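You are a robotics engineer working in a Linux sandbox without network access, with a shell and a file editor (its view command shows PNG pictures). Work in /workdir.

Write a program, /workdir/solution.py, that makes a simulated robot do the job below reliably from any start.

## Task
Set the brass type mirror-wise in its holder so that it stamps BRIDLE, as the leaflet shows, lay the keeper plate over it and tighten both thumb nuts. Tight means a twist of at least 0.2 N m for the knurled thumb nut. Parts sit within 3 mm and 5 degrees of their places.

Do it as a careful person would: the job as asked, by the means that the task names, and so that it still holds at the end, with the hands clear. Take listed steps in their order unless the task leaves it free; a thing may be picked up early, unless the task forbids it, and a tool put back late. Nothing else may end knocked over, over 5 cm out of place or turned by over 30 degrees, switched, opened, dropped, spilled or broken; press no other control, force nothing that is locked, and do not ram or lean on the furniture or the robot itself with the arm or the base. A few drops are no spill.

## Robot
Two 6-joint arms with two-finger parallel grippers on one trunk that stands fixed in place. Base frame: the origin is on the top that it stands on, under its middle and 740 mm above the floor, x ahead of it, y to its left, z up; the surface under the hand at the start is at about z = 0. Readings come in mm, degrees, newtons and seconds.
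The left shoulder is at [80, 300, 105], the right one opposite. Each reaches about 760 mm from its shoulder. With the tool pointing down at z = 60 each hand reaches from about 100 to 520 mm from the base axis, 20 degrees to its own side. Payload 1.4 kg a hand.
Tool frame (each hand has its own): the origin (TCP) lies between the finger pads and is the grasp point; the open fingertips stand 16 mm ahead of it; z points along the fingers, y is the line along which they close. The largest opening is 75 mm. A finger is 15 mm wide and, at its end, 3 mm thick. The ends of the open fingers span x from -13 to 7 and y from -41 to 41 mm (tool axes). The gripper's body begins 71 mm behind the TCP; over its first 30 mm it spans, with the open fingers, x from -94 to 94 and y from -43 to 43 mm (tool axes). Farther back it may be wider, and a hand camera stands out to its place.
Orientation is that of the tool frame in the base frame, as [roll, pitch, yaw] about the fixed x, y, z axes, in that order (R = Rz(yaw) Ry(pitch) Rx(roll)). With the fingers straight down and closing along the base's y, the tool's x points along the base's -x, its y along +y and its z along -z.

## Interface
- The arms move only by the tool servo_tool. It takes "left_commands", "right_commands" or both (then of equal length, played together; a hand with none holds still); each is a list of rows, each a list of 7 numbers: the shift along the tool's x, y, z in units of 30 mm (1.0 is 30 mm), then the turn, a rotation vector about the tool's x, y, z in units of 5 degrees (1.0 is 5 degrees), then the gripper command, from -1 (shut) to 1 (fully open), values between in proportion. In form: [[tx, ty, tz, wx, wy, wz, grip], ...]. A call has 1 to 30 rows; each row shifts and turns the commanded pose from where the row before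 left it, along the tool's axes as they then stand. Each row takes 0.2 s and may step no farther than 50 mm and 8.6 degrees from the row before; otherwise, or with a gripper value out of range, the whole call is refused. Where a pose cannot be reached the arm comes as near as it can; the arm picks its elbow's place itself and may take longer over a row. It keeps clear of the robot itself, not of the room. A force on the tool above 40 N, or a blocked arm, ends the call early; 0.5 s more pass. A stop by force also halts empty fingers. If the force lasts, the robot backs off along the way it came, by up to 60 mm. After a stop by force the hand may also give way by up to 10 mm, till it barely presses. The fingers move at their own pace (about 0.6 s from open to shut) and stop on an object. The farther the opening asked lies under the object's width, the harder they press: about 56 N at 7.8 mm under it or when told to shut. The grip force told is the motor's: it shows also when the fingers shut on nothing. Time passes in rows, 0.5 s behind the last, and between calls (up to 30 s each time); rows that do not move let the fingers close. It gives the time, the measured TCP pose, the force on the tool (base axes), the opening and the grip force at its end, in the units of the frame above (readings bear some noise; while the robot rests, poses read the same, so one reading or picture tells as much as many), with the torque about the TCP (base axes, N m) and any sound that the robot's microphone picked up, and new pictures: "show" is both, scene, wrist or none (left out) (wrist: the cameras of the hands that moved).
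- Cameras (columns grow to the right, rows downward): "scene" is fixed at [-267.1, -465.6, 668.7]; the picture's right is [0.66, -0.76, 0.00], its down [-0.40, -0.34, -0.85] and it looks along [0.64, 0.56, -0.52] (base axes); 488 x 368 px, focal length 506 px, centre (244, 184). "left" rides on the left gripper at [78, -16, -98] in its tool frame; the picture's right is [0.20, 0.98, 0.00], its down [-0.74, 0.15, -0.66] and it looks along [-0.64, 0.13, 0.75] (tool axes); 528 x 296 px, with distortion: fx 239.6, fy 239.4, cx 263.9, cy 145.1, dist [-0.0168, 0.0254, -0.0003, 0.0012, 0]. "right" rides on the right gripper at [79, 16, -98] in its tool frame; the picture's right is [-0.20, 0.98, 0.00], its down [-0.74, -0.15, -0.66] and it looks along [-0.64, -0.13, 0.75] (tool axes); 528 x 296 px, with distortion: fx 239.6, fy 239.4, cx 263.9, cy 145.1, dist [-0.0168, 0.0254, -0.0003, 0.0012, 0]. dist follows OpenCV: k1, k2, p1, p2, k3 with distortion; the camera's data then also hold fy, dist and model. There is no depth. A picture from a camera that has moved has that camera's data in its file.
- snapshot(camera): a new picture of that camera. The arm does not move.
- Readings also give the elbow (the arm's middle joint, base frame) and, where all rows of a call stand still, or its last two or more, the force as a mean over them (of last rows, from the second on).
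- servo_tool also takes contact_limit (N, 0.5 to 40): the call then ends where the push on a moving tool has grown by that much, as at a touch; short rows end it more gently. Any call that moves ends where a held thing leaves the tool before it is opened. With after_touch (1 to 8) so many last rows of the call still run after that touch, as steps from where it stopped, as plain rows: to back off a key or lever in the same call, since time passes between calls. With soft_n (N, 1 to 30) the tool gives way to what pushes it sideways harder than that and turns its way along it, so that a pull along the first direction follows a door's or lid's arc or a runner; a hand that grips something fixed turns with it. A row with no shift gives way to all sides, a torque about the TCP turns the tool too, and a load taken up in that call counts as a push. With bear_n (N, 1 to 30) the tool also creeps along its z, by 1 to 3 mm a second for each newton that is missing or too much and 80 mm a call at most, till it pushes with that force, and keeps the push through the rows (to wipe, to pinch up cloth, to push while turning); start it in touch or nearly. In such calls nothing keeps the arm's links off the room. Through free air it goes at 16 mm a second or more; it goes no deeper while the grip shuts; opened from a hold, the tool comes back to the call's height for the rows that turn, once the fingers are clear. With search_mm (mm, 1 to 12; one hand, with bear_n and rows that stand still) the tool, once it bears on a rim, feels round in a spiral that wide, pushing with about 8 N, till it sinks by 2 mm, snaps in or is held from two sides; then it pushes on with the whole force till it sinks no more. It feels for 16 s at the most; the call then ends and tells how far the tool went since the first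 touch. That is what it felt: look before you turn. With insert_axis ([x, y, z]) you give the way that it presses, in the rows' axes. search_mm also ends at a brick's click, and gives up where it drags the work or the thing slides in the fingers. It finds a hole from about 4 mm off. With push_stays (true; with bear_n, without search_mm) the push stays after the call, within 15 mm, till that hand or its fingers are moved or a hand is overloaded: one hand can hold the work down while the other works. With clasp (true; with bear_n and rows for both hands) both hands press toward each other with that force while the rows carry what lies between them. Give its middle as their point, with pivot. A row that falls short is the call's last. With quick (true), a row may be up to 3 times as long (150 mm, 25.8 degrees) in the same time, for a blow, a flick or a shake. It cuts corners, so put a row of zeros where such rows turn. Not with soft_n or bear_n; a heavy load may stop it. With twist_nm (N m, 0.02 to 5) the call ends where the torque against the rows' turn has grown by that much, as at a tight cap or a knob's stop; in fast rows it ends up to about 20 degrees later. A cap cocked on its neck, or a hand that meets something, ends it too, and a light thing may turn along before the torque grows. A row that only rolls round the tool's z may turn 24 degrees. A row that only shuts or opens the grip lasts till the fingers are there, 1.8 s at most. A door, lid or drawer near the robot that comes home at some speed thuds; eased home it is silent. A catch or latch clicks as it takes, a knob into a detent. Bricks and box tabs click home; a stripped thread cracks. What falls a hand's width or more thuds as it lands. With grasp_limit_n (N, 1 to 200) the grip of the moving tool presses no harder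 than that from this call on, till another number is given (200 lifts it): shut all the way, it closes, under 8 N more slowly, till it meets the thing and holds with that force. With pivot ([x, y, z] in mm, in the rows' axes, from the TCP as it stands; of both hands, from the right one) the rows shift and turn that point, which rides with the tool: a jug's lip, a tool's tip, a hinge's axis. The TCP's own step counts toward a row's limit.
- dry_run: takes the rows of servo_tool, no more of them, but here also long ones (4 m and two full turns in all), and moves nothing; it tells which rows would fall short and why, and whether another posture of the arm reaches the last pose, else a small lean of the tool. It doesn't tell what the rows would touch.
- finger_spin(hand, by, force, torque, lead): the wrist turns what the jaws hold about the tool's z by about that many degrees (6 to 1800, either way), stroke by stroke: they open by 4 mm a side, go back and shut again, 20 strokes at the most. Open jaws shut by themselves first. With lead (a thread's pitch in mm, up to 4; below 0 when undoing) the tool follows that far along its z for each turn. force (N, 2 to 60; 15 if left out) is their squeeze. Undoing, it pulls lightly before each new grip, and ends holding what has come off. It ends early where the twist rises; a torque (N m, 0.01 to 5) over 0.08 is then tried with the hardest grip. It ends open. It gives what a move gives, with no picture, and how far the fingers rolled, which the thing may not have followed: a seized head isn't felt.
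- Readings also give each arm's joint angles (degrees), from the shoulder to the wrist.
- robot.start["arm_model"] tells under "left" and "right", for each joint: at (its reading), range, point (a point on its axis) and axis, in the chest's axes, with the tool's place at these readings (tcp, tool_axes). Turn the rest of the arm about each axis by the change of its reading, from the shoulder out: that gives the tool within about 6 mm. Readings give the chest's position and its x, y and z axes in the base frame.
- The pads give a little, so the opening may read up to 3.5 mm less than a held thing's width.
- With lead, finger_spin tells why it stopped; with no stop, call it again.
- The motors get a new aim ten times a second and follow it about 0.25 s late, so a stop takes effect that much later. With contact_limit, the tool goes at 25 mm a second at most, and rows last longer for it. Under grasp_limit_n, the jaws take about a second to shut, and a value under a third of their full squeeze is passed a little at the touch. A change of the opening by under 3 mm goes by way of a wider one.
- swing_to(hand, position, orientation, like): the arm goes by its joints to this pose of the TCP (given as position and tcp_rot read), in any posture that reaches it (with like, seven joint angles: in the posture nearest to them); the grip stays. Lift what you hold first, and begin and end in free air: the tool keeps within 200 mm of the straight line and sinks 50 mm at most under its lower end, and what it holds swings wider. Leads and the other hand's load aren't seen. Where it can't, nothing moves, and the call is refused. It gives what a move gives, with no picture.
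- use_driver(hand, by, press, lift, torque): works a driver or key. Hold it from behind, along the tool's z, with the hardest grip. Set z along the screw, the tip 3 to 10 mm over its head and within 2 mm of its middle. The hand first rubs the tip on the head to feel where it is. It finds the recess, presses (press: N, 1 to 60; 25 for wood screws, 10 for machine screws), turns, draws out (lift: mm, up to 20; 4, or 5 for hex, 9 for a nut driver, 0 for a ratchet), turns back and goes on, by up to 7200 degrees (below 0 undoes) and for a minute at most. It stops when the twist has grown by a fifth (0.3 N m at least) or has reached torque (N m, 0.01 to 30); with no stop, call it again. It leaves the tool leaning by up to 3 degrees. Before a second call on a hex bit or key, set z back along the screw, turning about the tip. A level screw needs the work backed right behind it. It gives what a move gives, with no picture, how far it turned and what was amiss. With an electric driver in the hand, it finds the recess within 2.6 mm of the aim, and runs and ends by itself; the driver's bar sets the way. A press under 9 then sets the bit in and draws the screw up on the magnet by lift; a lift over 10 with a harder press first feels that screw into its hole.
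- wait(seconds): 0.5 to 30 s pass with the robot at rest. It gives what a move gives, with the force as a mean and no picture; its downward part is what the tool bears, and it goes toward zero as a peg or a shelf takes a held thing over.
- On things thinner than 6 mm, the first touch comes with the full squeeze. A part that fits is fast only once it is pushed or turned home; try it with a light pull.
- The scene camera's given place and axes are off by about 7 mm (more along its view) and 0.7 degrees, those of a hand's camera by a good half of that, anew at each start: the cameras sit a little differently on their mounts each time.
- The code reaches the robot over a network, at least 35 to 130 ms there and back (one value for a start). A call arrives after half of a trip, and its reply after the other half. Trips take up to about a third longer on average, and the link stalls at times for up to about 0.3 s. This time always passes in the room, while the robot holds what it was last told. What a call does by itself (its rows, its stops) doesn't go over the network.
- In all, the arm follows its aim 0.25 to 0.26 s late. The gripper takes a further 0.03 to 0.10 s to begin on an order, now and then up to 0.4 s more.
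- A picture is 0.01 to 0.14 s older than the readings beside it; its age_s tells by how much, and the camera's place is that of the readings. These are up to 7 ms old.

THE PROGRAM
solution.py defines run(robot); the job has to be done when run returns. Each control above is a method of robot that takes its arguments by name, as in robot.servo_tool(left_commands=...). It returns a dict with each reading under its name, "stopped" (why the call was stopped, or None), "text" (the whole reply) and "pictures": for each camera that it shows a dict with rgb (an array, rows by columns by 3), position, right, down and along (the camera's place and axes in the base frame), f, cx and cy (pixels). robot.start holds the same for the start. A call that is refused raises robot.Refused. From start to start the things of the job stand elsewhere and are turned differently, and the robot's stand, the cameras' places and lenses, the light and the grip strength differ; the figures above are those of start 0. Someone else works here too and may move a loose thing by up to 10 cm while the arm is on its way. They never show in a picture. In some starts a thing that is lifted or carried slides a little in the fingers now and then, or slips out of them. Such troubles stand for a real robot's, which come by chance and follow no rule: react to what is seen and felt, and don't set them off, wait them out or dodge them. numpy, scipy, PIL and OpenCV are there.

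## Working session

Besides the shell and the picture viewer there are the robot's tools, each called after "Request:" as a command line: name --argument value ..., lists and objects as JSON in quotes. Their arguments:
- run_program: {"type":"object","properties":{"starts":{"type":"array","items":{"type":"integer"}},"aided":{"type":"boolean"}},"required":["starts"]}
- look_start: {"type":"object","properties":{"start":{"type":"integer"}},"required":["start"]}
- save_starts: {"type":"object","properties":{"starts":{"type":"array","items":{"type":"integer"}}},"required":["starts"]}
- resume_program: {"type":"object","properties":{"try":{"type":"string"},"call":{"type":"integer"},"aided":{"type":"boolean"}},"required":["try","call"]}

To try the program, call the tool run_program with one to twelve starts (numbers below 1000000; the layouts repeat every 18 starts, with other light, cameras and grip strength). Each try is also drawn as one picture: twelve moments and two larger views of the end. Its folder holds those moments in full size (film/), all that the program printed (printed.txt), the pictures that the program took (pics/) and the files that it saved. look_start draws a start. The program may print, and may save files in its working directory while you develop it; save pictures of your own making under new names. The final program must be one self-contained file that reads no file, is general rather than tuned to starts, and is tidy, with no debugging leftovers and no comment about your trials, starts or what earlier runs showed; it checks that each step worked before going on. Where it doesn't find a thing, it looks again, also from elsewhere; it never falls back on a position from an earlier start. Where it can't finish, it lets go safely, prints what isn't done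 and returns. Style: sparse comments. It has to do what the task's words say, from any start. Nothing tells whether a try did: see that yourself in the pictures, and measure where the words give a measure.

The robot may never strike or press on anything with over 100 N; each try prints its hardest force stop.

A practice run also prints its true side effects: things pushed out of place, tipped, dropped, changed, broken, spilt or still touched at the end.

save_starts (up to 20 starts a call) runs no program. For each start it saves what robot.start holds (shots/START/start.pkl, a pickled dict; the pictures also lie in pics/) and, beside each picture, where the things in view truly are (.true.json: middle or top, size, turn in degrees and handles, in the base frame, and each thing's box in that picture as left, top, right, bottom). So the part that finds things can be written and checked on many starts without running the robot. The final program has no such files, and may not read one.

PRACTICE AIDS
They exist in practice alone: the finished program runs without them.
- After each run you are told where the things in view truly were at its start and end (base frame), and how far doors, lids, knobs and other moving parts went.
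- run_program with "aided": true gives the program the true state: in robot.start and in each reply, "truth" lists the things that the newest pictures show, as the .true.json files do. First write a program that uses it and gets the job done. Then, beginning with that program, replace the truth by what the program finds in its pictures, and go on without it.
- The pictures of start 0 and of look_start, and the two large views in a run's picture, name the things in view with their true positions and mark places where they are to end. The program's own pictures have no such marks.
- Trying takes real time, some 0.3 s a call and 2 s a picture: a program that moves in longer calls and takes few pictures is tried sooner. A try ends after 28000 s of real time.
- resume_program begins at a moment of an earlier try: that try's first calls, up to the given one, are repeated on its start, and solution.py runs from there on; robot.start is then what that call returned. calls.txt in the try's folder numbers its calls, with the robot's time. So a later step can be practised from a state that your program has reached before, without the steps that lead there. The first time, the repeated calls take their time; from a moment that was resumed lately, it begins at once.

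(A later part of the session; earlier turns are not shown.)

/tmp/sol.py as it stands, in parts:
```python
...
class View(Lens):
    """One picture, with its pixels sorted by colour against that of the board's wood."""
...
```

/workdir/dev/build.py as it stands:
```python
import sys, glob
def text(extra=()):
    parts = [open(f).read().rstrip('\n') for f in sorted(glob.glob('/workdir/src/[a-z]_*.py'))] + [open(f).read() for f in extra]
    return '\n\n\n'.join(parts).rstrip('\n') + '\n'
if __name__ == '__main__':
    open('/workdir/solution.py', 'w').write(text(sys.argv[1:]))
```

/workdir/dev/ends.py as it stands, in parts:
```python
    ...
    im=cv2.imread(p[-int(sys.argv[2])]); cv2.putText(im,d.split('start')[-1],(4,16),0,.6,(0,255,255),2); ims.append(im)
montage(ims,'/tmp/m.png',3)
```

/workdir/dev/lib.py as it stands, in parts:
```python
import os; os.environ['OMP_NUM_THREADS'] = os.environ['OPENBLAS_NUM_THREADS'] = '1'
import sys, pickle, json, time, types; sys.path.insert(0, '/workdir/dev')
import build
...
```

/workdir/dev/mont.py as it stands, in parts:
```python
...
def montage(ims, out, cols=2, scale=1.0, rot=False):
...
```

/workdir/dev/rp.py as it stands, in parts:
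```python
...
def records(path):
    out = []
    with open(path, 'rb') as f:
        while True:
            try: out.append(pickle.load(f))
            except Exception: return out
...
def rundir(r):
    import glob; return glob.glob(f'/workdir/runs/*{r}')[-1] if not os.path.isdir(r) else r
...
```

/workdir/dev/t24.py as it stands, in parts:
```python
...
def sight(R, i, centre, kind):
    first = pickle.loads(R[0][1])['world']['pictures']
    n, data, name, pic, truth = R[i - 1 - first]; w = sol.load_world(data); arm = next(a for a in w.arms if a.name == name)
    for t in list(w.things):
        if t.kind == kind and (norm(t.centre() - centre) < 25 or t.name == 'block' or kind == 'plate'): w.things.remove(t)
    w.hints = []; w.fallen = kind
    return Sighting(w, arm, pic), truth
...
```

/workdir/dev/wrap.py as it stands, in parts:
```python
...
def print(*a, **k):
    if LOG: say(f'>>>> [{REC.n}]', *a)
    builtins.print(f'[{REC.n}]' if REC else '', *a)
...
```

```bash
cd /workdir; ls runs/024_start4084/pics/*.png | xargs -n1 basename | sort -n | tr '\n' ' '; echo; head -c 900 runs/024_start4084/calls.txt; echo; ls runs/024_start4103/pics/*.png | xargs -n1 basename | sort -n | tr '\n' ' '; cat dev/mont.py dev/mp.py; nproc
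```

```text
000_left.png 000_right.png 000_scene.png 006_right.png 009_right.png 013_left.png 016_left.png 018_left.png 021_left.png 024_left.png 026_left.png 029_left.png 031_left.png 039_left.png 042_left.png 051_left.png 054_left.png 065_left.png 068_left.png 077_left.png 081_right.png 084_right.png 092_right.png 103_left.png 112_left.png 116_left.png 124_left.png 126_left.png 134_left.png 138_left.png 146_left.png 148_left.png 157_left.png 160_left.png 169_left.png 172_left.png 180_left.png 184_left.png 191_left.png 194_left.png 196_left.png 203_left.png 205_left.png 221_left.png 225_left.png 233_left.png 235_left.png 244_left.png 246_left.png 250_left.png 253_left.png 255_left.png 257_left.png 260_left.png 262_left.png 264_left.png 267_left.png 269_left.png 271_left.png 274_right.png 277_right.png 280_left.png 282_left.png 284_left.png 287_left.png 289_left.png 291_left.png 293_left.png 295_left.png 298_left.png 301_left.png 303_left.png 305_left.png 307_left.png 310_left.png 314_left.png 316_left.png 318_left.png 320_left.png 322_left.png 324_left.png 327_left.png 329_left.png 331_left.png 333_left.png 335_left.png 338_right.png 340_right.png 343_right.png 346_left.png 348_left.png 350_left.png 354_right.png 356_right.png 359_left.png 361_left.png 363_left.png 365_left.png 369_left.png 372_left.png 375_left.png 377_left.png 379_left.png 381_left.png 383_left.png 385_left.png 388_left.png 390_left.png 393_right.png 395_right.png 397_right.png 400_left.png 403_left.png 405_left.png 407_left.png 410_right.png 412_right.png 414_right.png 417_left.png 420_left.png 422_left.png 425_right.png 427_right.png 429_right.png 431_right.png 434_left.png 437_left.png 441_left.png 443_left.png 445_left.png 447_left.png 450_left.png 453_left.png 455_left.png 457_left.png 460_left.png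 463_left.png 466_left.png 468_left.png 470_left.png 472_left.png 474_left.png 477_left.png 479_left.png 481_left.png 483_left.png 486_left.png 488_left.png 490_left.png 492_left.png 495_left.png 498_left.png 500_left.png 502_left.png 504_left.png 507_right.png 511_left.png 513_left.png 516_right.png 518_right.png 521_left.png 523_left.png 525_left.png 527_left.png 530_left.png 532_left.png 535_right.png 537_right.png 539_right.png 541_right.png 544_left.png 547_left.png 550_left.png 553_left.png 555_left.png 557_left.png 560_left.png 563_left.png 565_left.png 567_left.png 569_left.png 571_left.png 573_left.png 575_left.png 577_left.png 580_left.png 583_right.png 585_right.png 587_right.png 589_right.png 592_left.png 594_left.png 596_left.png 598_left.png 601_left.png 604_left.png 606_left.png 609_right.png 611_right.png 613_right.png 616_left.png 618_left.png 
1 2.6 s servo_tool
2 4.3 s servo_tool
3 6.5 s servo_tool
4 9.9 s servo_tool
5 10.8 s servo_tool
6 15.7 s servo_tool
7 16.5 s servo_tool
8 20.0 s servo_tool
9 22.7 s servo_tool
10 23.6 s servo_tool
11 28.2 s servo_tool
12 29.0 s servo_tool
13 32.7 s servo_tool
14 33.6 s servo_tool
15 36.8 s servo_tool
16 37.6 s servo_tool
17 40.9 s servo_tool
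18 41.7 s servo_tool
19 44.9 s servo_tool
20 45.7 s servo_tool
21 48.8 s servo_tool
22 49.6 s servo_tool
23 52.7 s servo_tool
24 53.6 s servo_tool
25 56.1 s servo_tool
26 56.9 s servo_tool
27 58.6 s servo_tool
28 59.9 s servo_tool
29 63.6 s servo_tool
30 64.5 s servo_tool
31 65.8 s servo_tool
32 67.6 s servo_tool
33 68.4 s servo_tool
34 69.8 s servo_tool
35 73.6 s servo_tool
36 76.4 s servo_tool
37 77.5 s servo_tool
38 78.9 s servo_tool
39 79.9 s servo_tool
40 80.7 s servo_tool
41 84.0 s servo_tool
42 84.9 s servo_tool
43 86.4 s servo_tool
44 88.7 s 
000_left.png 000_right.png 000_scene.png 006_right.png 009_right.png 013_left.png 016_left.png 020_right.png 023_right.png 027_left.png 030_left.png 032_left.png 035_left.png 045_left.png 047_left.png 059_left.png 062_left.png 071_left.png 074_left.png 089_left.png 092_left.png 095_left.png 097_left.png 099_left.png 103_left.png 112_left.png 121_left.png 123_left.png 126_left.png 128_left.png 136_left.png 150_left.png 152_left.png 162_left.png 166_left.png 173_left.png 176_left.png 184_left.png 187_left.png 195_left.png 197_left.png 206_left.png 209_left.png 217_left.png 219_left.png 228_left.png 231_left.png 239_left.png 241_left.png 248_left.png 257_left.png 267_left.png 269_left.png 271_left.png 273_left.png 276_left.png 279_right.png 281_right.png 284_left.png 286_left.png 289_left.png 291_left.png 293_left.png 295_left.png 297_left.png 301_right.png 303_right.png 305_right.png 308_left.png 310_left.png 313_left.png 315_left.png 318_right.png 320_right.png 323_left.png 326_left.png 328_left.png 330_left.png 332_left.png 335_right.png 337_right.png 341_left.png 343_left.png 346_left.png 349_right.png 353_left.png 356_left.png 358_left.png 360_left.png 362_left.png 364_left.png 368_left.png 370_left.png 372_left.png 374_left.png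 376_left.png 379_left.png 387_left.png 395_left.png 397_left.png 399_left.png 411_left.png 413_left.png 415_left.png 417_left.png import sys, cv2, numpy as np
def montage(ims, out, cols=2, scale=1.0, rot=False):
    ims=[cv2.resize(i[::-1,::-1] if rot else i,None,fx=scale,fy=scale,interpolation=cv2.INTER_CUBIC) for i in ims]
    h=max(i.shape[0] for i in ims); w=max(i.shape[1] for i in ims)
    rows=(len(ims)+cols-1)//cols
    M=np.zeros((rows*h,cols*w,3),np.uint8)
    for k,i in enumerate(ims):
        if i.ndim==2: i=np.dstack([i]*3)
        M[k//cols*h:k//cols*h+i.shape[0],k%cols*w:k%cols*w+i.shape[1]]=i
    cv2.imwrite(out,M)
if __name__=='__main__':
    out,cols,scale,rot=sys.argv[1],int(sys.argv[2]),float(sys.argv[3]),int(sys.argv[4])
    montage([cv2.imread(f) for f in sys.argv[5:]],out,cols,scale,rot)
import sys,pickle; sys.path.insert(0,'dev')
from mont import *
out,cols,scale,run=sys.argv[1],int(sys.argv[2]),float(sys.argv[3]),sys.argv[4]
ims=[]
for n in sys.argv[5:]:
    r=pickle.load(open(f'{run}/{n}.pkl','rb')); im=list(r['pictures'].values())[0]['rgb'][::-1,::-1,::-1].copy()
    cv2.putText(im,n,(4,14),0,0.5,(0,255,255),1); ims.append(im)
montage(ims,out,cols,scale)
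2
```

```bash
cd /workdir; cat > dev/pm.py <<'E'
"""pm.py run cols scale first last : montage of a run's pictures"""
import sys, glob, os, cv2
sys.path.insert(0,'/workdir/dev')
from mont import montage
d=glob.glob(f'/workdir/runs/*{sys.argv[1]}')[-1]; num=lambda f:int(os.path.basename(f).split('_')[0])
p=sorted(glob.glob(d+'/pics/*.png'), key=num); ims=[]
for a in sys.argv[4:]:
    lo,hi=int(a.split('-')[0]),int(a.split('-')[-1])
    for f in p:
        if lo<=num(f)<=hi:
            im=cv2.resize(cv2.imread(f),None,fx=float(sys.argv[3]),fy=float(sys.argv[3]),interpolation=cv2.INTER_CUBIC); cv2.putText(im,os.path.basename(f)[:-4],(4,16),0,.6,(0,255,255),2); ims.append(im)
montage(ims,'/tmp/m.png',int(sys.argv[2]))
E
python3 dev/pm.py 024_start4084 3 1 233-267; cp /tmp/m.png /tmp/m1.png; python3 dev/pm.py 024_start4103 3 1 239-271 379-399; cat dev/lib.py; python3 dev/build.py dev/wrap.py dev/x9.py
```

```text
import os; os.environ['OMP_NUM_THREADS'] = os.environ['OPENBLAS_NUM_THREADS'] = '1'
import sys, pickle, json, time, types; sys.path.insert(0, '/workdir/dev')
import build
from mont import montage
open('/tmp/sol.py', 'w').write(build.text()); sys.path.insert(0, '/tmp')
import sol
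from sol import *
np.set_printoptions(precision=2, suppress=True, linewidth=200)
def tname(t):
    n = t['name']
    return n.split()[2].upper() if 'letter' in n else 'nut' if 'nut' in n else 'plate' if 'plate' in n else 'holder' if 'holder' in n else 'leaflet' if 'leaflet' in n else None
def truth_of(s):
    th = {}
    for c in ('scene', 'left', 'right'):
        for t in json.load(open(f'/workdir/shots/{s % 18}/pics/000_{c}.true.json'))['things']: th[(t['name'], tuple(t['centre']))] = t
    return list(th.values())
def errors(world, truth):
    out = []
    for th in world.things:
        c = [t for t in truth if tname(t) == th.name]; W = th.where()
        if th.name == 'leaflet': out.append(f'leaf {W[0,3]:.0f},{W[1,3]:.0f},{heading(W):.0f}'); continue
        if not c: out.append(f'{th.name}? {W[:3,3].round(0)}'); continue
        t = min(c, key=lambda t: norm(np.array(t['centre'][:2]) - W[:2, 3])); d = W[:2, 3] - t['centre'][:2]
        a = 0 if th.name == 'nut' else wrap(heading(W) - t['yaw'])
        if th.name in 'IH' or not th.small: a = wrap(2 * a) / 2
        out.append(f"{th.name}{'!' * th.misses} {d[0]:.1f},{d[1]:.1f},{a:.0f}")
    return ' | '.join(out)
def overlay(S, rgb, k=2):
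    im = cv2.resize(rgb[..., ::-1], None, fx=k, fy=k, interpolation=cv2.INTER_CUBIC)
    cs = cv2.findContours(cv2.resize(S.view.mask, None, fx=k, fy=k), cv2.RETR_LIST, cv2.CHAIN_APPROX_NONE)[0]; cv2.drawContours(im, cs, -1, (255, 0, 255), 1)
    labels = []
    for th in S.world.things:
        if th.hand not in (None, S.arm): continue
        M = S.relative(th); uv, n, _ = Fit(S.view, th.shape, M, np.eye(6), S.blockers(th)).edges(M)
        c = (0, 255, 0) if th.seen == S.world.pictures else (0, 0, 255)
        for p in (uv + .5) * k - .5: cv2.circle(im, tuple(np.round(p * 16).astype(int)), 8, c, -1, cv2.LINE_AA, 4)
        if len(uv): labels.append((th.name, uv.mean(0) * k, c))
    for kind, spot in S.world.hints:
        p = carry(inv(S.arm.camera), spot)
        if p[2] > 30: cv2.circle(im, tuple((S.view.project(p) * k).astype(int)), 14, (255, 255, 0), 1)
    im = np.ascontiguousarray(im[::-1, ::-1])
    for n, p, c in labels: cv2.putText(im, n, (int(im.shape[1] - p[0] + 15), int(im.shape[0] - p[1] - 15)), 0, .5, c, 1)
    return im
```

View /tmp/m1.png

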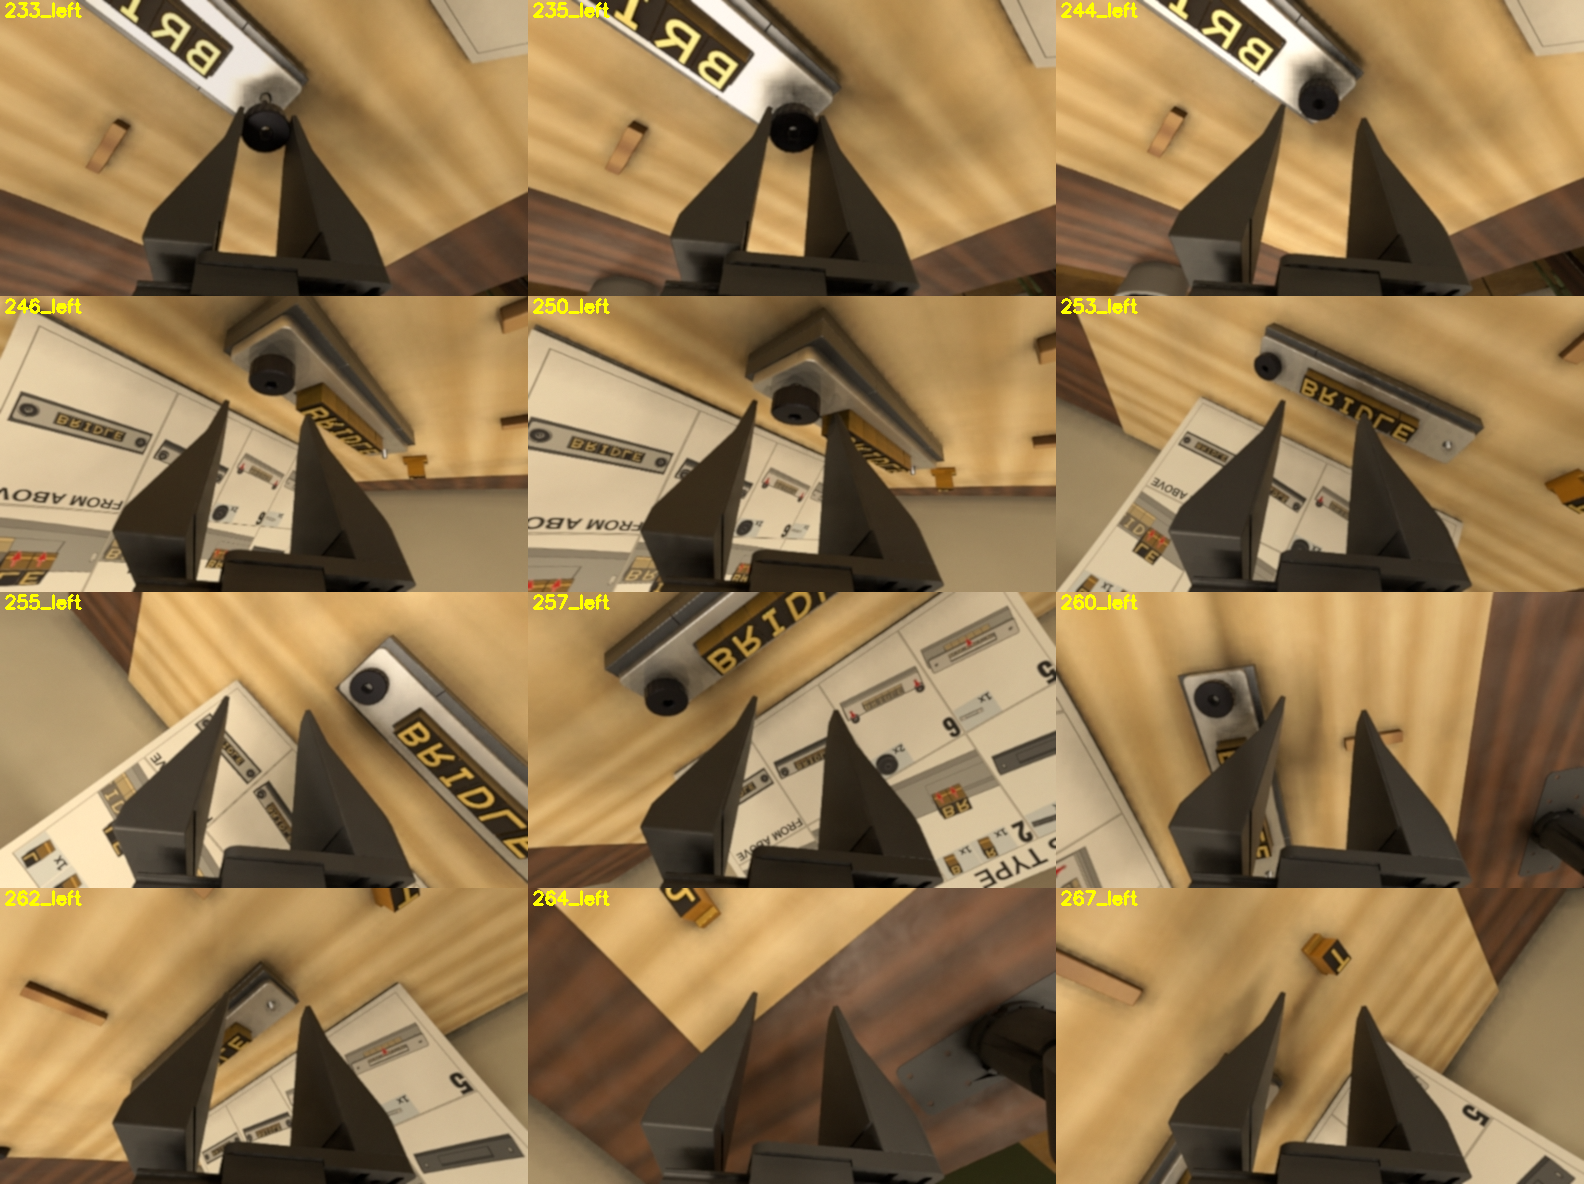

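View /tmp/m.png

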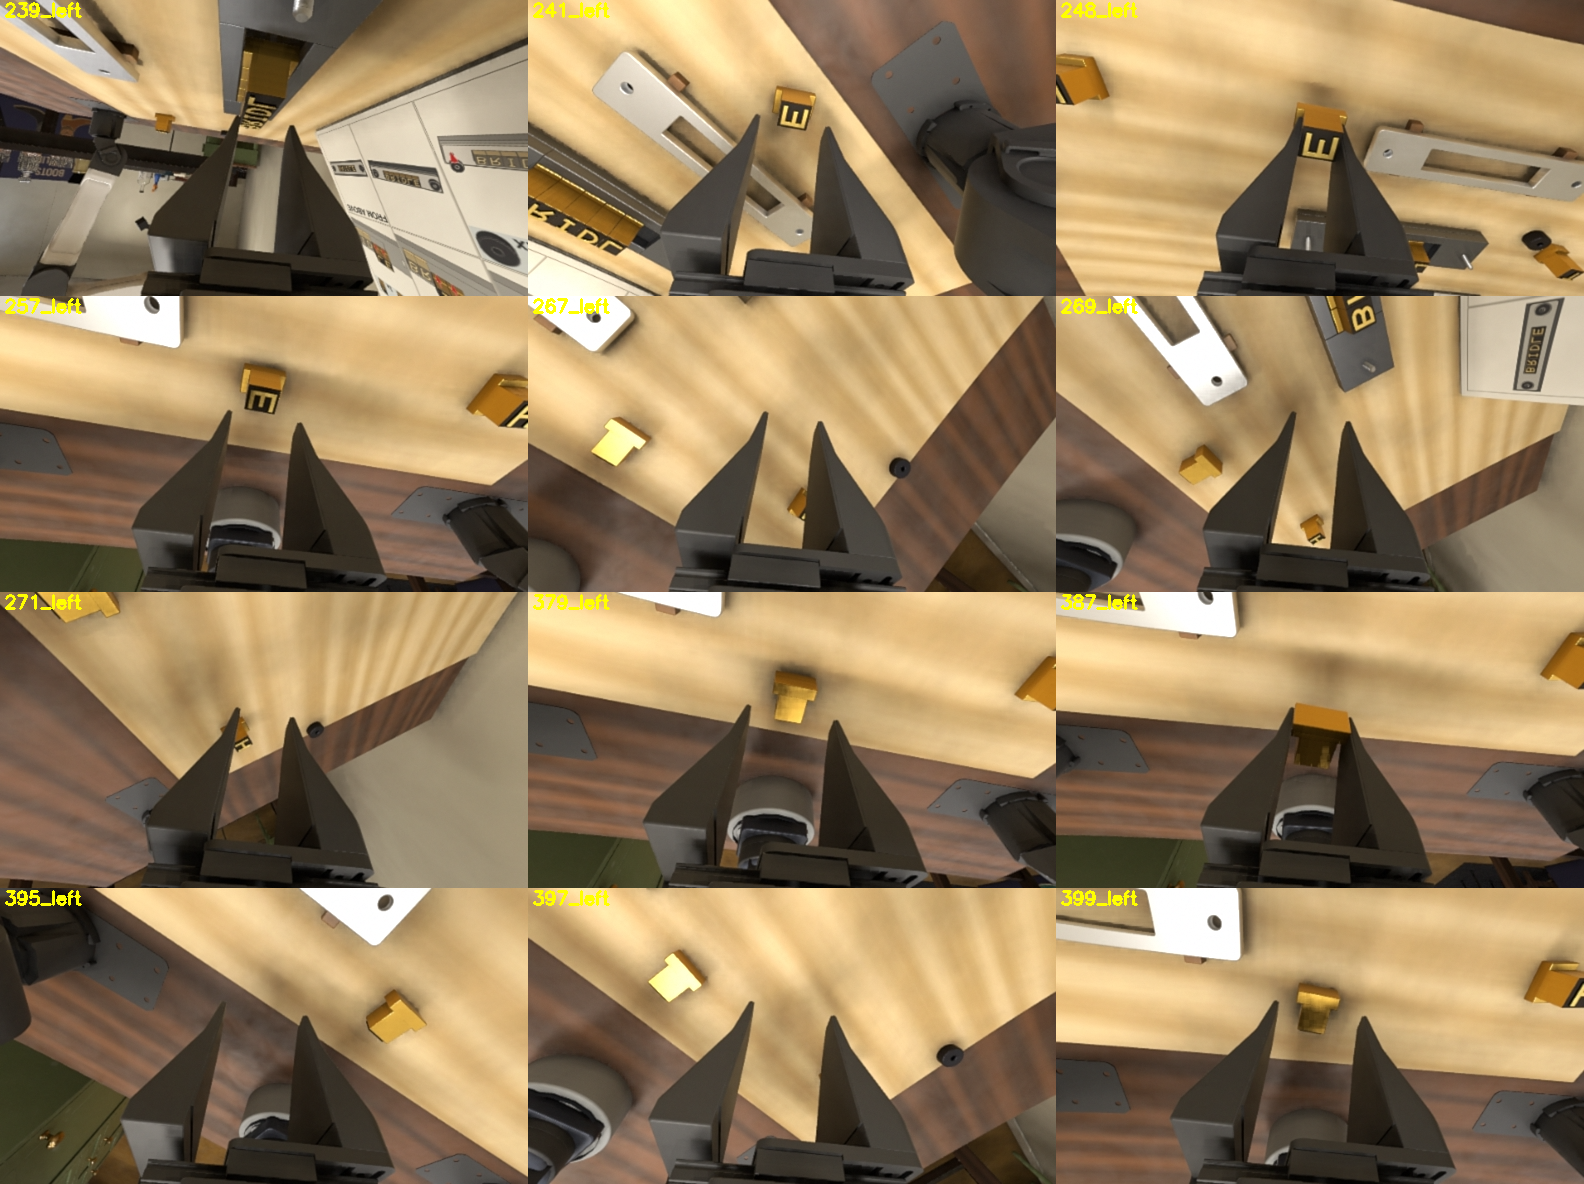

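Request:
run_program --starts '[4084,4103,4027]' --aided true

```text
start 4084: the program ran to its end; ended at 1401 s after 664 calls; force stops 0; side effects: none; picture: runs/025_start4084/film.png
truly, at the start (base frame, mm): brass letter b block middle [375.0, -146.0, 26.0], turned -2.0 degrees; brass letter r block middle [266.0, 293.0, 26.0], turned 138.0 degrees; brass letter i block middle [540.0, -49.0, 26.0], turned -47.0 degrees; brass letter d block middle [390.0, 297.0, 26.0], turned -103.0 degrees; brass letter l block middle [260.0, 80.0, 26.0], turned -53.0 degrees; brass letter e block middle [443.0, 492.0, 26.0], turned -112.0 degrees; slotted keeper plate middle [335.0, 185.0, 23.0], turned -90.0 degrees; knurled thumb nut middle [511.0, 293.0, 15.0], turned -66.0 degrees; knurled thumb nut middle [369.0, -234.0, 15.0], turned 87.0 degrees; brass letter t block middle [460.0, 370.0, 26.0], turned -97.0 degrees; brass letter h block middle [320.0, -170.0, 26.0], turned -84.0 degrees; brass letter p block middle [320.0, 440.0, 26.0], turned -95.0 degrees; steel type holder middle [465.0, 135.0, 28.0], turned -90.0 degrees; brass type work board middle [500.0, 135.0, 10.0], turned -90.0 degrees; brass type leaflet middle [679.0, 135.0, 142.0], turned -90.0 degrees
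truly, at the end (base frame, mm): brass letter b block middle [465.0, 84.0, 36.0], turned -90.0 degrees; brass letter r block middle [465.0, 104.0, 36.0], turned -90.0 degrees; brass letter i block middle [465.0, 124.0, 36.0], turned -90.0 degrees; brass letter d block middle [465.0, 144.0, 36.0], turned -90.0 degrees; brass letter l block middle [465.0, 164.0, 36.0], turned -90.0 degrees; brass letter e block middle [465.0, 186.0, 36.0], turned -90.0 degrees; slotted keeper plate middle [466.0, 135.0, 33.0], turned -90.0 degrees; knurled thumb nut middle [465.0, 35.0, 49.0], turned -81.0 degrees; knurled thumb nut middle [369.0, -234.0, 15.0], turned 87.0 degrees; brass letter p block middle [320.0, 440.0, 26.0], turned -95.0 degrees; brass letter t block middle [460.0, 370.0, 26.0], turned -97.0 degrees; brass letter h block middle [320.0, -170.0, 26.0], turned -84.0 degrees; steel type holder middle [465.0, 135.0, 28.0], turned -90.0 degrees; brass type work board middle [500.0, 135.0, 10.0], turned -90.0 degrees
[197] Setback: no hand can take the nut.
[224] Setback: the nut left its stud.
[269] Setback: the nut left its stud.
[280] Setback: the nut left its stud.
[332] Setback: the nut left its stud.
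[423] Setback: a nut was not found.
[434] Setback: the nut left its stud.
[454] Setback: the nut left its stud.
[474] Setback: the nut left its stud.
[531] Setback: the nut left its stud.
[591] Setback: the nut left its stud.
[662] Setback: the nut left its stud.
[662] Gave up: the nut left its stud. Not done: tightening the right nut, tightening the left nut, going over the right nut again.
[664] calls 664 real 3123s of which robot 2950s

start 4103: the program ran to its end; ended at 795 s after 379 calls; force stops 0; side effects: none; picture: runs/025_start4103/film.png
truly, at the start (base frame, mm): brass letter b block middle [292.0, 95.0, 26.0], turned 23.0 degrees; brass letter r block middle [424.0, 234.0, 26.0], turned -74.0 degrees; brass letter i block middle [305.0, 35.0, 26.0], turned -47.0 degrees; brass letter d block middle [439.0, 441.0, 26.0], turned 129.0 degrees; brass letter l block middle [447.0, -108.0, 26.0], turned -65.0 degrees; brass letter e block middle [152.0, 175.0, 26.0], turned 39.0 degrees; slotted keeper plate middle [235.0, 185.0, 23.0], turned -90.0 degrees; knurled thumb nut middle [335.0, 328.0, 15.0], turned 11.0 degrees; knurled thumb nut middle [337.0, -251.0, 15.0], turned 175.0 degrees; brass letter t block middle [360.0, 370.0, 26.0], turned -97.0 degrees; steel type holder middle [365.0, 135.0, 28.0], turned -90.0 degrees; brass type work board middle [400.0, 135.0, 10.0], turned -90.0 degrees; brass type leaflet middle [579.0, 135.0, 142.0], turned -90.0 degrees; brass letter p block middle [220.0, 440.0, 26.0], turned -95.0 degrees; coiled belt strap middle [647.0, 276.0, 446.0], turned -113.0 degrees; coiled belt strap middle [647.0, 182.0, 443.0], turned -46.0 degrees
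truly, at the end (base frame, mm): brass letter b block middle [364.0, 84.0, 36.0], turned -90.0 degrees; brass letter r block middle [365.0, 104.0, 36.0], turned -90.0 degrees; brass letter i block middle [365.0, 124.0, 36.0], turned -90.0 degrees; brass letter d block middle [365.0, 144.0, 36.0], turned -90.0 degrees; brass letter l block middle [365.0, 164.0, 36.0], turned -90.0 degrees; brass letter e block middle [365.0, 186.0, 36.0], turned -91.0 degrees; slotted keeper plate middle [364.0, 135.0, 33.0], turned -90.0 degrees; knurled thumb nut middle [365.0, 235.0, 43.0], turned -14.0 degrees; knurled thumb nut middle [364.0, 35.0, 43.0], turned -160.0 degrees; brass letter p block middle [220.0, 440.0, 26.0], turned -95.0 degrees; brass letter t block middle [360.0, 370.0, 26.0], turned -97.0 degrees; brass letter h block middle [220.0, -170.0, 26.0], turned -84.0 degrees; steel type holder middle [365.0, 135.0, 28.0], turned -90.0 degrees; brass type work board middle [400.0, 135.0, 10.0], turned -90.0 degrees; brass type leaflet middle [579.0, 135.0, 142.0], turned -90.0 degrees
[122] Setback: the E block slipped out of the hand.
[189] Setback: the nut slipped out of the hand.
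[378] The type is set to stamp BRIDLE, the keeper plate is on and both nuts are tight.
[379] calls 379 real 2418s of which robot 2375s

start 4027: the program ran to its end; ended at 984 s after 479 calls; force stops 0; side effects: none; picture: runs/025_start4027/film.png
truly, at the start (base frame, mm): brass letter b block middle [254.0, -139.0, 26.0], turned 109.0 degrees; brass letter r block middle [359.0, 461.0, 26.0], turned -55.0 degrees; brass letter i block middle [522.0, -170.0, 26.0], turned -124.0 degrees; brass letter d block middle [499.0, 468.0, 26.0], turned 22.0 degrees; brass letter l block middle [510.0, -230.0, 26.0], turned 86.0 degrees; brass letter e block middle [518.0, 258.0, 26.0], turned -82.0 degrees; slotted keeper plate middle [335.0, 135.0, 23.0], turned -90.0 degrees; knurled thumb nut middle [276.0, 309.0, 15.0], turned 15.0 degrees; knurled thumb nut middle [284.0, 25.0, 15.0], turned -97.0 degrees; brass letter t block middle [460.0, 320.0, 26.0], turned -97.0 degrees; brass letter h block middle [320.0, -220.0, 26.0], turned -84.0 degrees; brass letter p block middle [320.0, 390.0, 26.0], turned -95.0 degrees; steel type holder middle [465.0, 85.0, 28.0], turned -90.0 degrees; brass type work board middle [500.0, 85.0, 10.0], turned -90.0 degrees; brass type leaflet middle [679.0, 85.0, 142.0], turned -90.0 degrees
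truly, at the end (base frame, mm): brass letter b block middle [465.0, 34.0, 36.0], turned -90.0 degrees; brass letter r block middle [465.0, 54.0, 36.0], turned -90.0 degrees; brass letter i block middle [465.0, 74.0, 36.0], turned 90.0 degrees; brass letter d block middle [465.0, 94.0, 36.0], turned -90.0 degrees; brass letter l block middle [465.0, 114.0, 36.0], turned -90.0 degrees; brass letter e block middle [465.0, 136.0, 36.0], turned -90.0 degrees; slotted keeper plate middle [464.0, 85.0, 33.0], turned -90.0 degrees; knurled thumb nut middle [465.0, 185.0, 43.0], turned -71.0 degrees; knurled thumb nut middle [465.0, -15.0, 43.0], turned -126.0 degrees; brass letter p block middle [320.0, 390.0, 26.0], turned -95.0 degrees; brass letter h block middle [320.0, -220.0, 26.0], turned -84.0 degrees; brass letter t block middle [460.0, 320.0, 26.0], turned -97.0 degrees; steel type holder middle [465.0, 85.0, 28.0], turned -90.0 degrees; brass type work board middle [500.0, 85.0, 10.0], turned -90.0 degrees
[47] Setback: the B block slipped out of the hand.
[220] Setback: the plate slipped out of the hand.
[478] The type is set to stamp BRIDLE, the keeper plate is on and both nuts are tight.
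[479] calls 479 real 2826s of which robot 2757s
```

```bash
cd /workdir; cp /tmp/final_v1.py solution.py; cp /tmp/final_v1.py dev/final_v1.py; grep -v '^    \[' runs/025_start4084/log.txt | sed -n '/==== .* fasten/,$p' | cut -c1-260 | head -50; ls runs/024_start4103/film; ls -d runs/0[12]* | wc -l; ls runs/*/sight.pkl | wc -l; du -sh runs; df -h /workdir | tail -1
```

```text
==== [197] fasten (100.0,) t=915
[197] choose_grasp 
[197] move_aside nut [511.57 293.21  14.41] tilt 0
>>>> [197] Setback: no hand can take the nut.
  [199] pic 46 l 0.4s holder 0.0,-1.1,-0.2,-0 | leaflet@582,134,-90 | L 0.2,-1.0,0.2,0 | R 0.2,-1.2,0.2,0 | T 0.4,0.5,-0.2,-1 | D 0.2,-1.3,0.2,0 | I -0.1,-1.2,0.2,0 | E 0.3,-0.7,0.1,-0 | plate -0.5,-1.5,0.2,-0 | B 0.1,-1.1,0.2,0 | nut -0.5,-0.9,-0.4,0
[199] choose_grasp 
[199] pick nut left at [510.53 292.13] grasp [-8.  8. 90.] cost 14.260371403993664
  [201] pic 47 l 0.1s leaflet@582,134,-90 | plate -0.4,-1.0,0.1,-0 | rests@335,185,-90 | nut -0.2,-0.3,-0.6,0
  [209] pic 48 l 0.4s holder 0.0,-0.8,-0.3,-0 | plate -0.3,-1.0,0.0,-0 | rests@335,185,-90 | B 0.2,-0.8,0.0,0 | nut* -0.4,-1.4,-0.5,0
  [211] pic 49 l 0.3s holder 0.0,-0.7,-0.4,-0 | plate -0.4,-1.0,0.0,-0 | rests@335,185,-90 | nut* 0.7,-0.9,-0.5,0
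[215] work_down 
  [220] pic 50 l 0.4s holder -0.0,-0.7,-0.4,-0 | plate -0.4,-1.0,0.1,-0 | rests@335,185,-90 | B 0.1,-0.7,-0.1,0 | nut -0.2,-1.3,-0.3,0
[220] plan_stroke 
  [222] pic 51 l 1.5s holder 0.1,-0.4,-0.3,-0 | leaflet@582,134,-90 | plate -0.3,-0.8,0.0,-0 | rests@335,185,-90 | B 0.3,-0.5,-0.0,0 | nut! hints b523,6 b388,137 b357,207 b490,-3 b361,93 b506,333
  [224] pic 52 l 0.6s holder 0.1,-0.4,-0.3,-0 | leaflet@582,134,-90 | plate -0.3,-0.7,0.0,-0 | rests@335,185,-90 hints b523,6 b388,137 b357,207 b490,-3 b361,93 b506,333
>>>> [224] Setback: the nut left its stud.
  [227] pic 53 l 1.0s holder 0.3,-0.3,-0.3,-0 | leaflet@582,134,-90 | L 0.4,-0.3,0.1,0 | R 0.5,-0.4,0.1,0 | D 0.5,-0.6,0.1,0 | I 0.1,-0.5,0.1,0 | E 0.5,0.0,0.1,-0 | plate -0.3,-0.6,-0.1,-0 | B 0.4,-0.3,0.1,0 hints b523,6 b388,137 b357,207 b490,-3 b361,93 b506,
[227] examine nut [464.87  33.95  24.  ]
  [229] pic 54 l 0.3s holder 0.3,-0.2,-0.3,-0 | plate -0.2,-0.6,-0.1,-0 | rests@335,185,-90 | B 0.4,-0.3,0.0,0 hints b388,137 b357,207 b361,93 b506,333 b352,238
  [231] pic 55 l 0.8s holder 0.3,-0.2,-0.3,-0 | R 0.5,-0.4,0.1,0 | E 0.5,0.1,0.0,-0 | plate -0.3,-0.6,-0.1,-0 | rests@335,185,-90 | B 0.4,-0.3,-0.0,0 hints b357,207 b506,333 b352,238
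[231] salvage nut [464.87  33.95  24.  ]
  [233] pic 56 l 0.2s holder 0.3,-0.2,-0.3,-0 | leaflet@582,134,-90 | T 0.4,0.6,-0.2,-0 | plate -0.3,-0.6,-0.2,-0 hints b357,207 b352,238
  [235] pic 57 l 0.4s holder 0.3,-0.2,-0.3,-0 | H -0.3,-1.0,0.1,-1 | plate -0.3,-0.6,-0.2,-0 hints b357,207 b352,238
  [238] pic 58 r 0.2s H 0.1,-1.1,0.1,-1 hints b357,207 b352,238
  [241] pic 59 l 0.6s holder 0.6,-0.4,-0.3,-0 | leaflet@582,134,-90 | L 0.7,-0.5,0.1,0 | R 0.8,-0.7,0.1,0 | T 0.7,0.3,-0.1,-0 | D 0.8,-0.7,0.1,0 | E 0.8,-0.2,0.0,-0 | plate 0.0,-0.7,-0.3,-0 | B 0.7,-0.5,-0.1,0 hints b357,207 b352,238
  [243] pic 60 l 0.2s P 0.2,0.5,0.2,-0 hints b357,207 b352,238
  [245] pic 61 l 0.3s leaflet@582,134,-90 | rests@335,185,-90 hints b357,207 b352,238
  [247] pic 62 l 0.2s H 0.1,-1.4,0.1,-1 hints b357,207 b352,238 n318,67
[247] examine nut [318.09  67.2   24.  ]
  [249] pic 63 l 0.4s holder 0.7,-0.5,-0.3,-0 | leaflet@582,134,-90 | L 0.8,-0.6,0.0,0 | R 0.9,-0.8,0.1,0 | D 0.9,-0.8,0.0,0 | plate 0.1,-0.8,-0.3,-0 | rests@335,185,-90 | B 0.8,-0.6,-0.0,0 hints b357,207 b352,238
  [251] pic 64 l 0.3s L 0.8,-0.6,0.0,0 | rests@335,185,-90 hints b357,207 b352,238
[251] salvage nut [318.09  67.2   24.  ]
  [253] pic 65 l 0.1s  hints b357,207 b352,238
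  [256] pic 66 r 0.1s H 0.2,-1.3,0.0,-1 | nut 0.6,-1.5,-0.4,0 hints b357,207 b352,238
  [258] pic 67 r 0.1s  hints b357,207 b352,238
[258] examine nut [487.76  32.7   24.  ]
  [260] pic 68 r 0.7s holder 0.8,-0.4,-0.3,-0 | leaflet@582,134,-90 | R 1.0,-0.7,0.0,0 | plate 0.3,-0.8,-0.3,-0 | B 0.9,-0.6,-0.1,0 hints b357,207 b352,238 n477,-13
  [262] pic 69 r 0.3s leaflet@582,134,-90 | plate 0.3,-0.7,-0.3,-0 hints b357,207 b352,238
[262] salvage nut [476.6  -12.78  16.  ]
[262] plan_stroke 
  [265] pic 70 l 2.0s holder 0.9,-0.3,-0.3,-0 | leaflet@583,134,-90 | plate 0.4,-0.7,-0.3,-0 | rests@335,185,-90 | B 1.0,-0.5,-0.0,0 | nut! hints b357,207 b352,238 b523,-0 b391,173 b491,-4 b361,92 b534,133
  [269] pic 71 l 0.5s holder 0.9,-0.2,-0.2,-0 | leaflet@583,134,-90 | plate 0.4,-0.5,-0.3,-0 | rests@335,185,-90 hints b357,207 b352,238 b523,-0 b391,173 b361,92 b534,133
>>>> [269] Setback: the nut left its stud.
  [272] pic 72 l 0.6s holder 1.0,-0.1,-0.2,-0 | leaflet@582,134,-90 | L 1.0,-0.3,0.0,0 | R 1.2,-0.4,0.1,0 | D 1.1,-0.5,0.1,0 | I 0.8,-0.4,0.1,0 | E 1.1,0.1,0.0,-0 | plate 0.4,-0.5,-0.3,-0 | B 1.0,-0.3,-0.0,0 hints b357,207 b352,238 b523,-0 b361,92
[272] examine nut [465.36  35.47  24.  ]
  [274] pic 73 l 0.4s holder 1.0,-0.1,-0.2,-0 | plate 0.4,-0.4,-0.3,-0 | rests@335,185,-90 hints b357,207 b352,238 b361,92
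  [276] pic 74 l 0.3s holder 1.0,-0.1,-0.2,-0 | leaflet@582,134,-90 | plate 0.4,-0.4,-0.3,0 | rests@335,185,-90 | B 1.1,-0.2,-0.0,0 hints b352,238
[276] salvage nut [465.36  35.47  24.  ]
[276] plan_stroke 
  [278] pic 75 l 1.5s holder 1.1,-0.0,-0.2,-0 | leaflet@583,134,-90 | plate 0.5,-0.4,-0.3,-0 | rests@335,185,-90 | B 1.2,-0.2,-0.0,0 | nut! hints b352,238 b523,6 b388,134 b490,-3 b506,334
00_0s.png
01_29s.png
02_66s.png
03_88s.png
04_117s.png
05_185s.png
06_245s.png
07_342s.png
08_426s.png
09_528s.png
10_739s.png
11_787s.png
95
75
7.7G	runs
/dev/vda        252G  9.2G   72G  12% /
```

```bash
cd /workdir; cat > dev/t42.py <<'E'
from rp import *
R = records(rundir(sys.argv[1]) + '/sight.pkl'); ims = []
for i in map(int, sys.argv[2:]):
    rec = R[i - 1]; pic = rec[3]; v = View(pic); rgb = pic['rgb'].astype(np.float32)
    red, green, blue = np.moveaxis(cv2.GaussianBlur(rgb, (0, 0), .8) + 8, 2, 0)
    warmth, yellow = np.log(red / blue), np.log(green / blue)
    wood = (warmth > .3) & (warmth < 1) & (yellow > .6 * warmth); wood &= green >= np.percentile(green[wood], 50)
    print(i, 'ref warmth %.2f yellow %.2f green %.0f' % (np.median(warmth[wood]), np.median(yellow[wood]), np.median(green[wood])))
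    a = pic['rgb'][..., ::-1].copy(); b = a // 3; b[wood] = (0, 255, 0); c = a * 0; c[v.grey] = (128, 128, 128); c[v.wood] = (0, 100, 0); c[v.brass] = (0, 220, 255)
    ims += [a, b, c]
montage(ims, '/tmp/m.png', 3)
E
cd dev; python3 t42.py 025_start4084 50 51 53 54
```

```text
50 ref warmth 0.61 yellow 0.41 green 174
51 ref warmth 0.34 yellow 0.22 green 169
53 ref warmth 0.64 yellow 0.43 green 154
54 ref warmth 0.47 yellow 0.32 green 165
```

View /tmp/m.png

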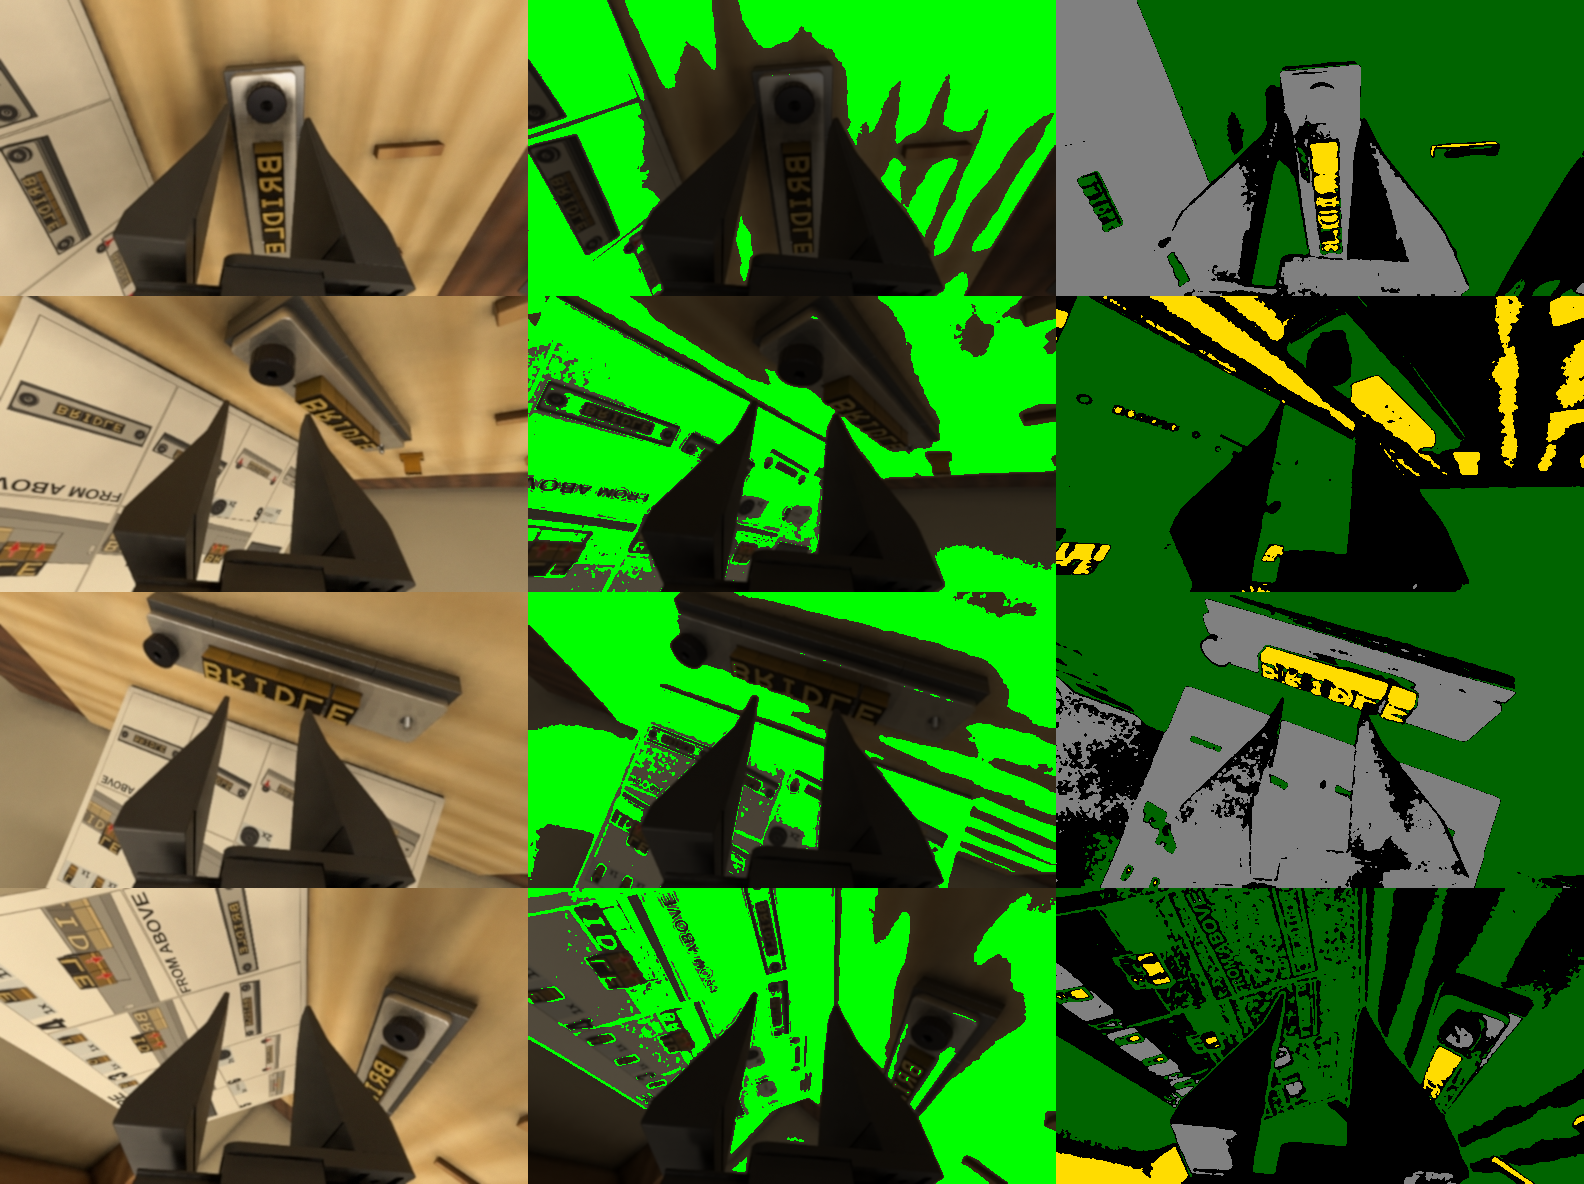

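```bash
cd /workdir; python3 dev/pm.py 024_start4103 4 .75 273-276 284-297 353-376 411-417; cat runs/024_start4103/pics/267_left.json; echo; sed -n '225,245p;350,376p' runs/024_start4103/calls.txt | tr '\n' ';'
```

```text
{"position": [234.7, -17.9, 258.0], "right": [0.6563, -0.6671, 0.3523], "down": [-0.7493, -0.6305, 0.2022], "along": [0.0873, -0.3968, -0.9138], "f": 239.6, "cx": 263.9, "cy": 145.1, "fy": 239.4, "dist": [-0.0168, 0.0254, -0.0003, 0.0012, 0], "model": "radial", "age_s": 0.027}
225 425.5 s servo_tool;226 426.9 s servo_tool;227 427.8 s servo_tool;228 430.4 s servo_tool;229 431.2 s servo_tool;230 433.4 s servo_tool;231 434.2 s servo_tool;232 436.4 s servo_tool;233 437.1 s servo_tool;234 442.5 s servo_tool;235 443.3 s servo_tool;236 448.1 s servo_tool;237 448.9 s servo_tool;238 450.9 s servo_tool;239 453.9 s servo_tool;240 454.7 s servo_tool;241 457.6 s servo_tool;242 458.4 s servo_tool;243 463.1 s servo_tool;244 464.5 s servo_tool;245 465.3 s servo_tool;350 726.5 s servo_tool;351 734.6 s servo_tool;352 735.4 s servo_tool;353 736.4 s servo_tool;354 739.0 s servo_tool;355 739.9 s servo_tool;356 741.5 s servo_tool;357 742.7 s servo_tool;358 743.5 s servo_tool;359 747.9 s servo_tool;360 749.3 s servo_tool;361 750.3 s servo_tool;362 751.7 s servo_tool;363 752.5 s servo_tool;364 757.1 s servo_tool;365 757.9 s servo_tool;366 773.1 s servo_tool;367 773.9 s servo_tool;368 775.6 s servo_tool;369 776.4 s servo_tool;370 779.3 s servo_tool;371 780.1 s servo_tool;372 781.7 s servo_tool;373 782.9 s servo_tool;374 783.7 s servo_tool;375 787.0 s servo_tool;
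```

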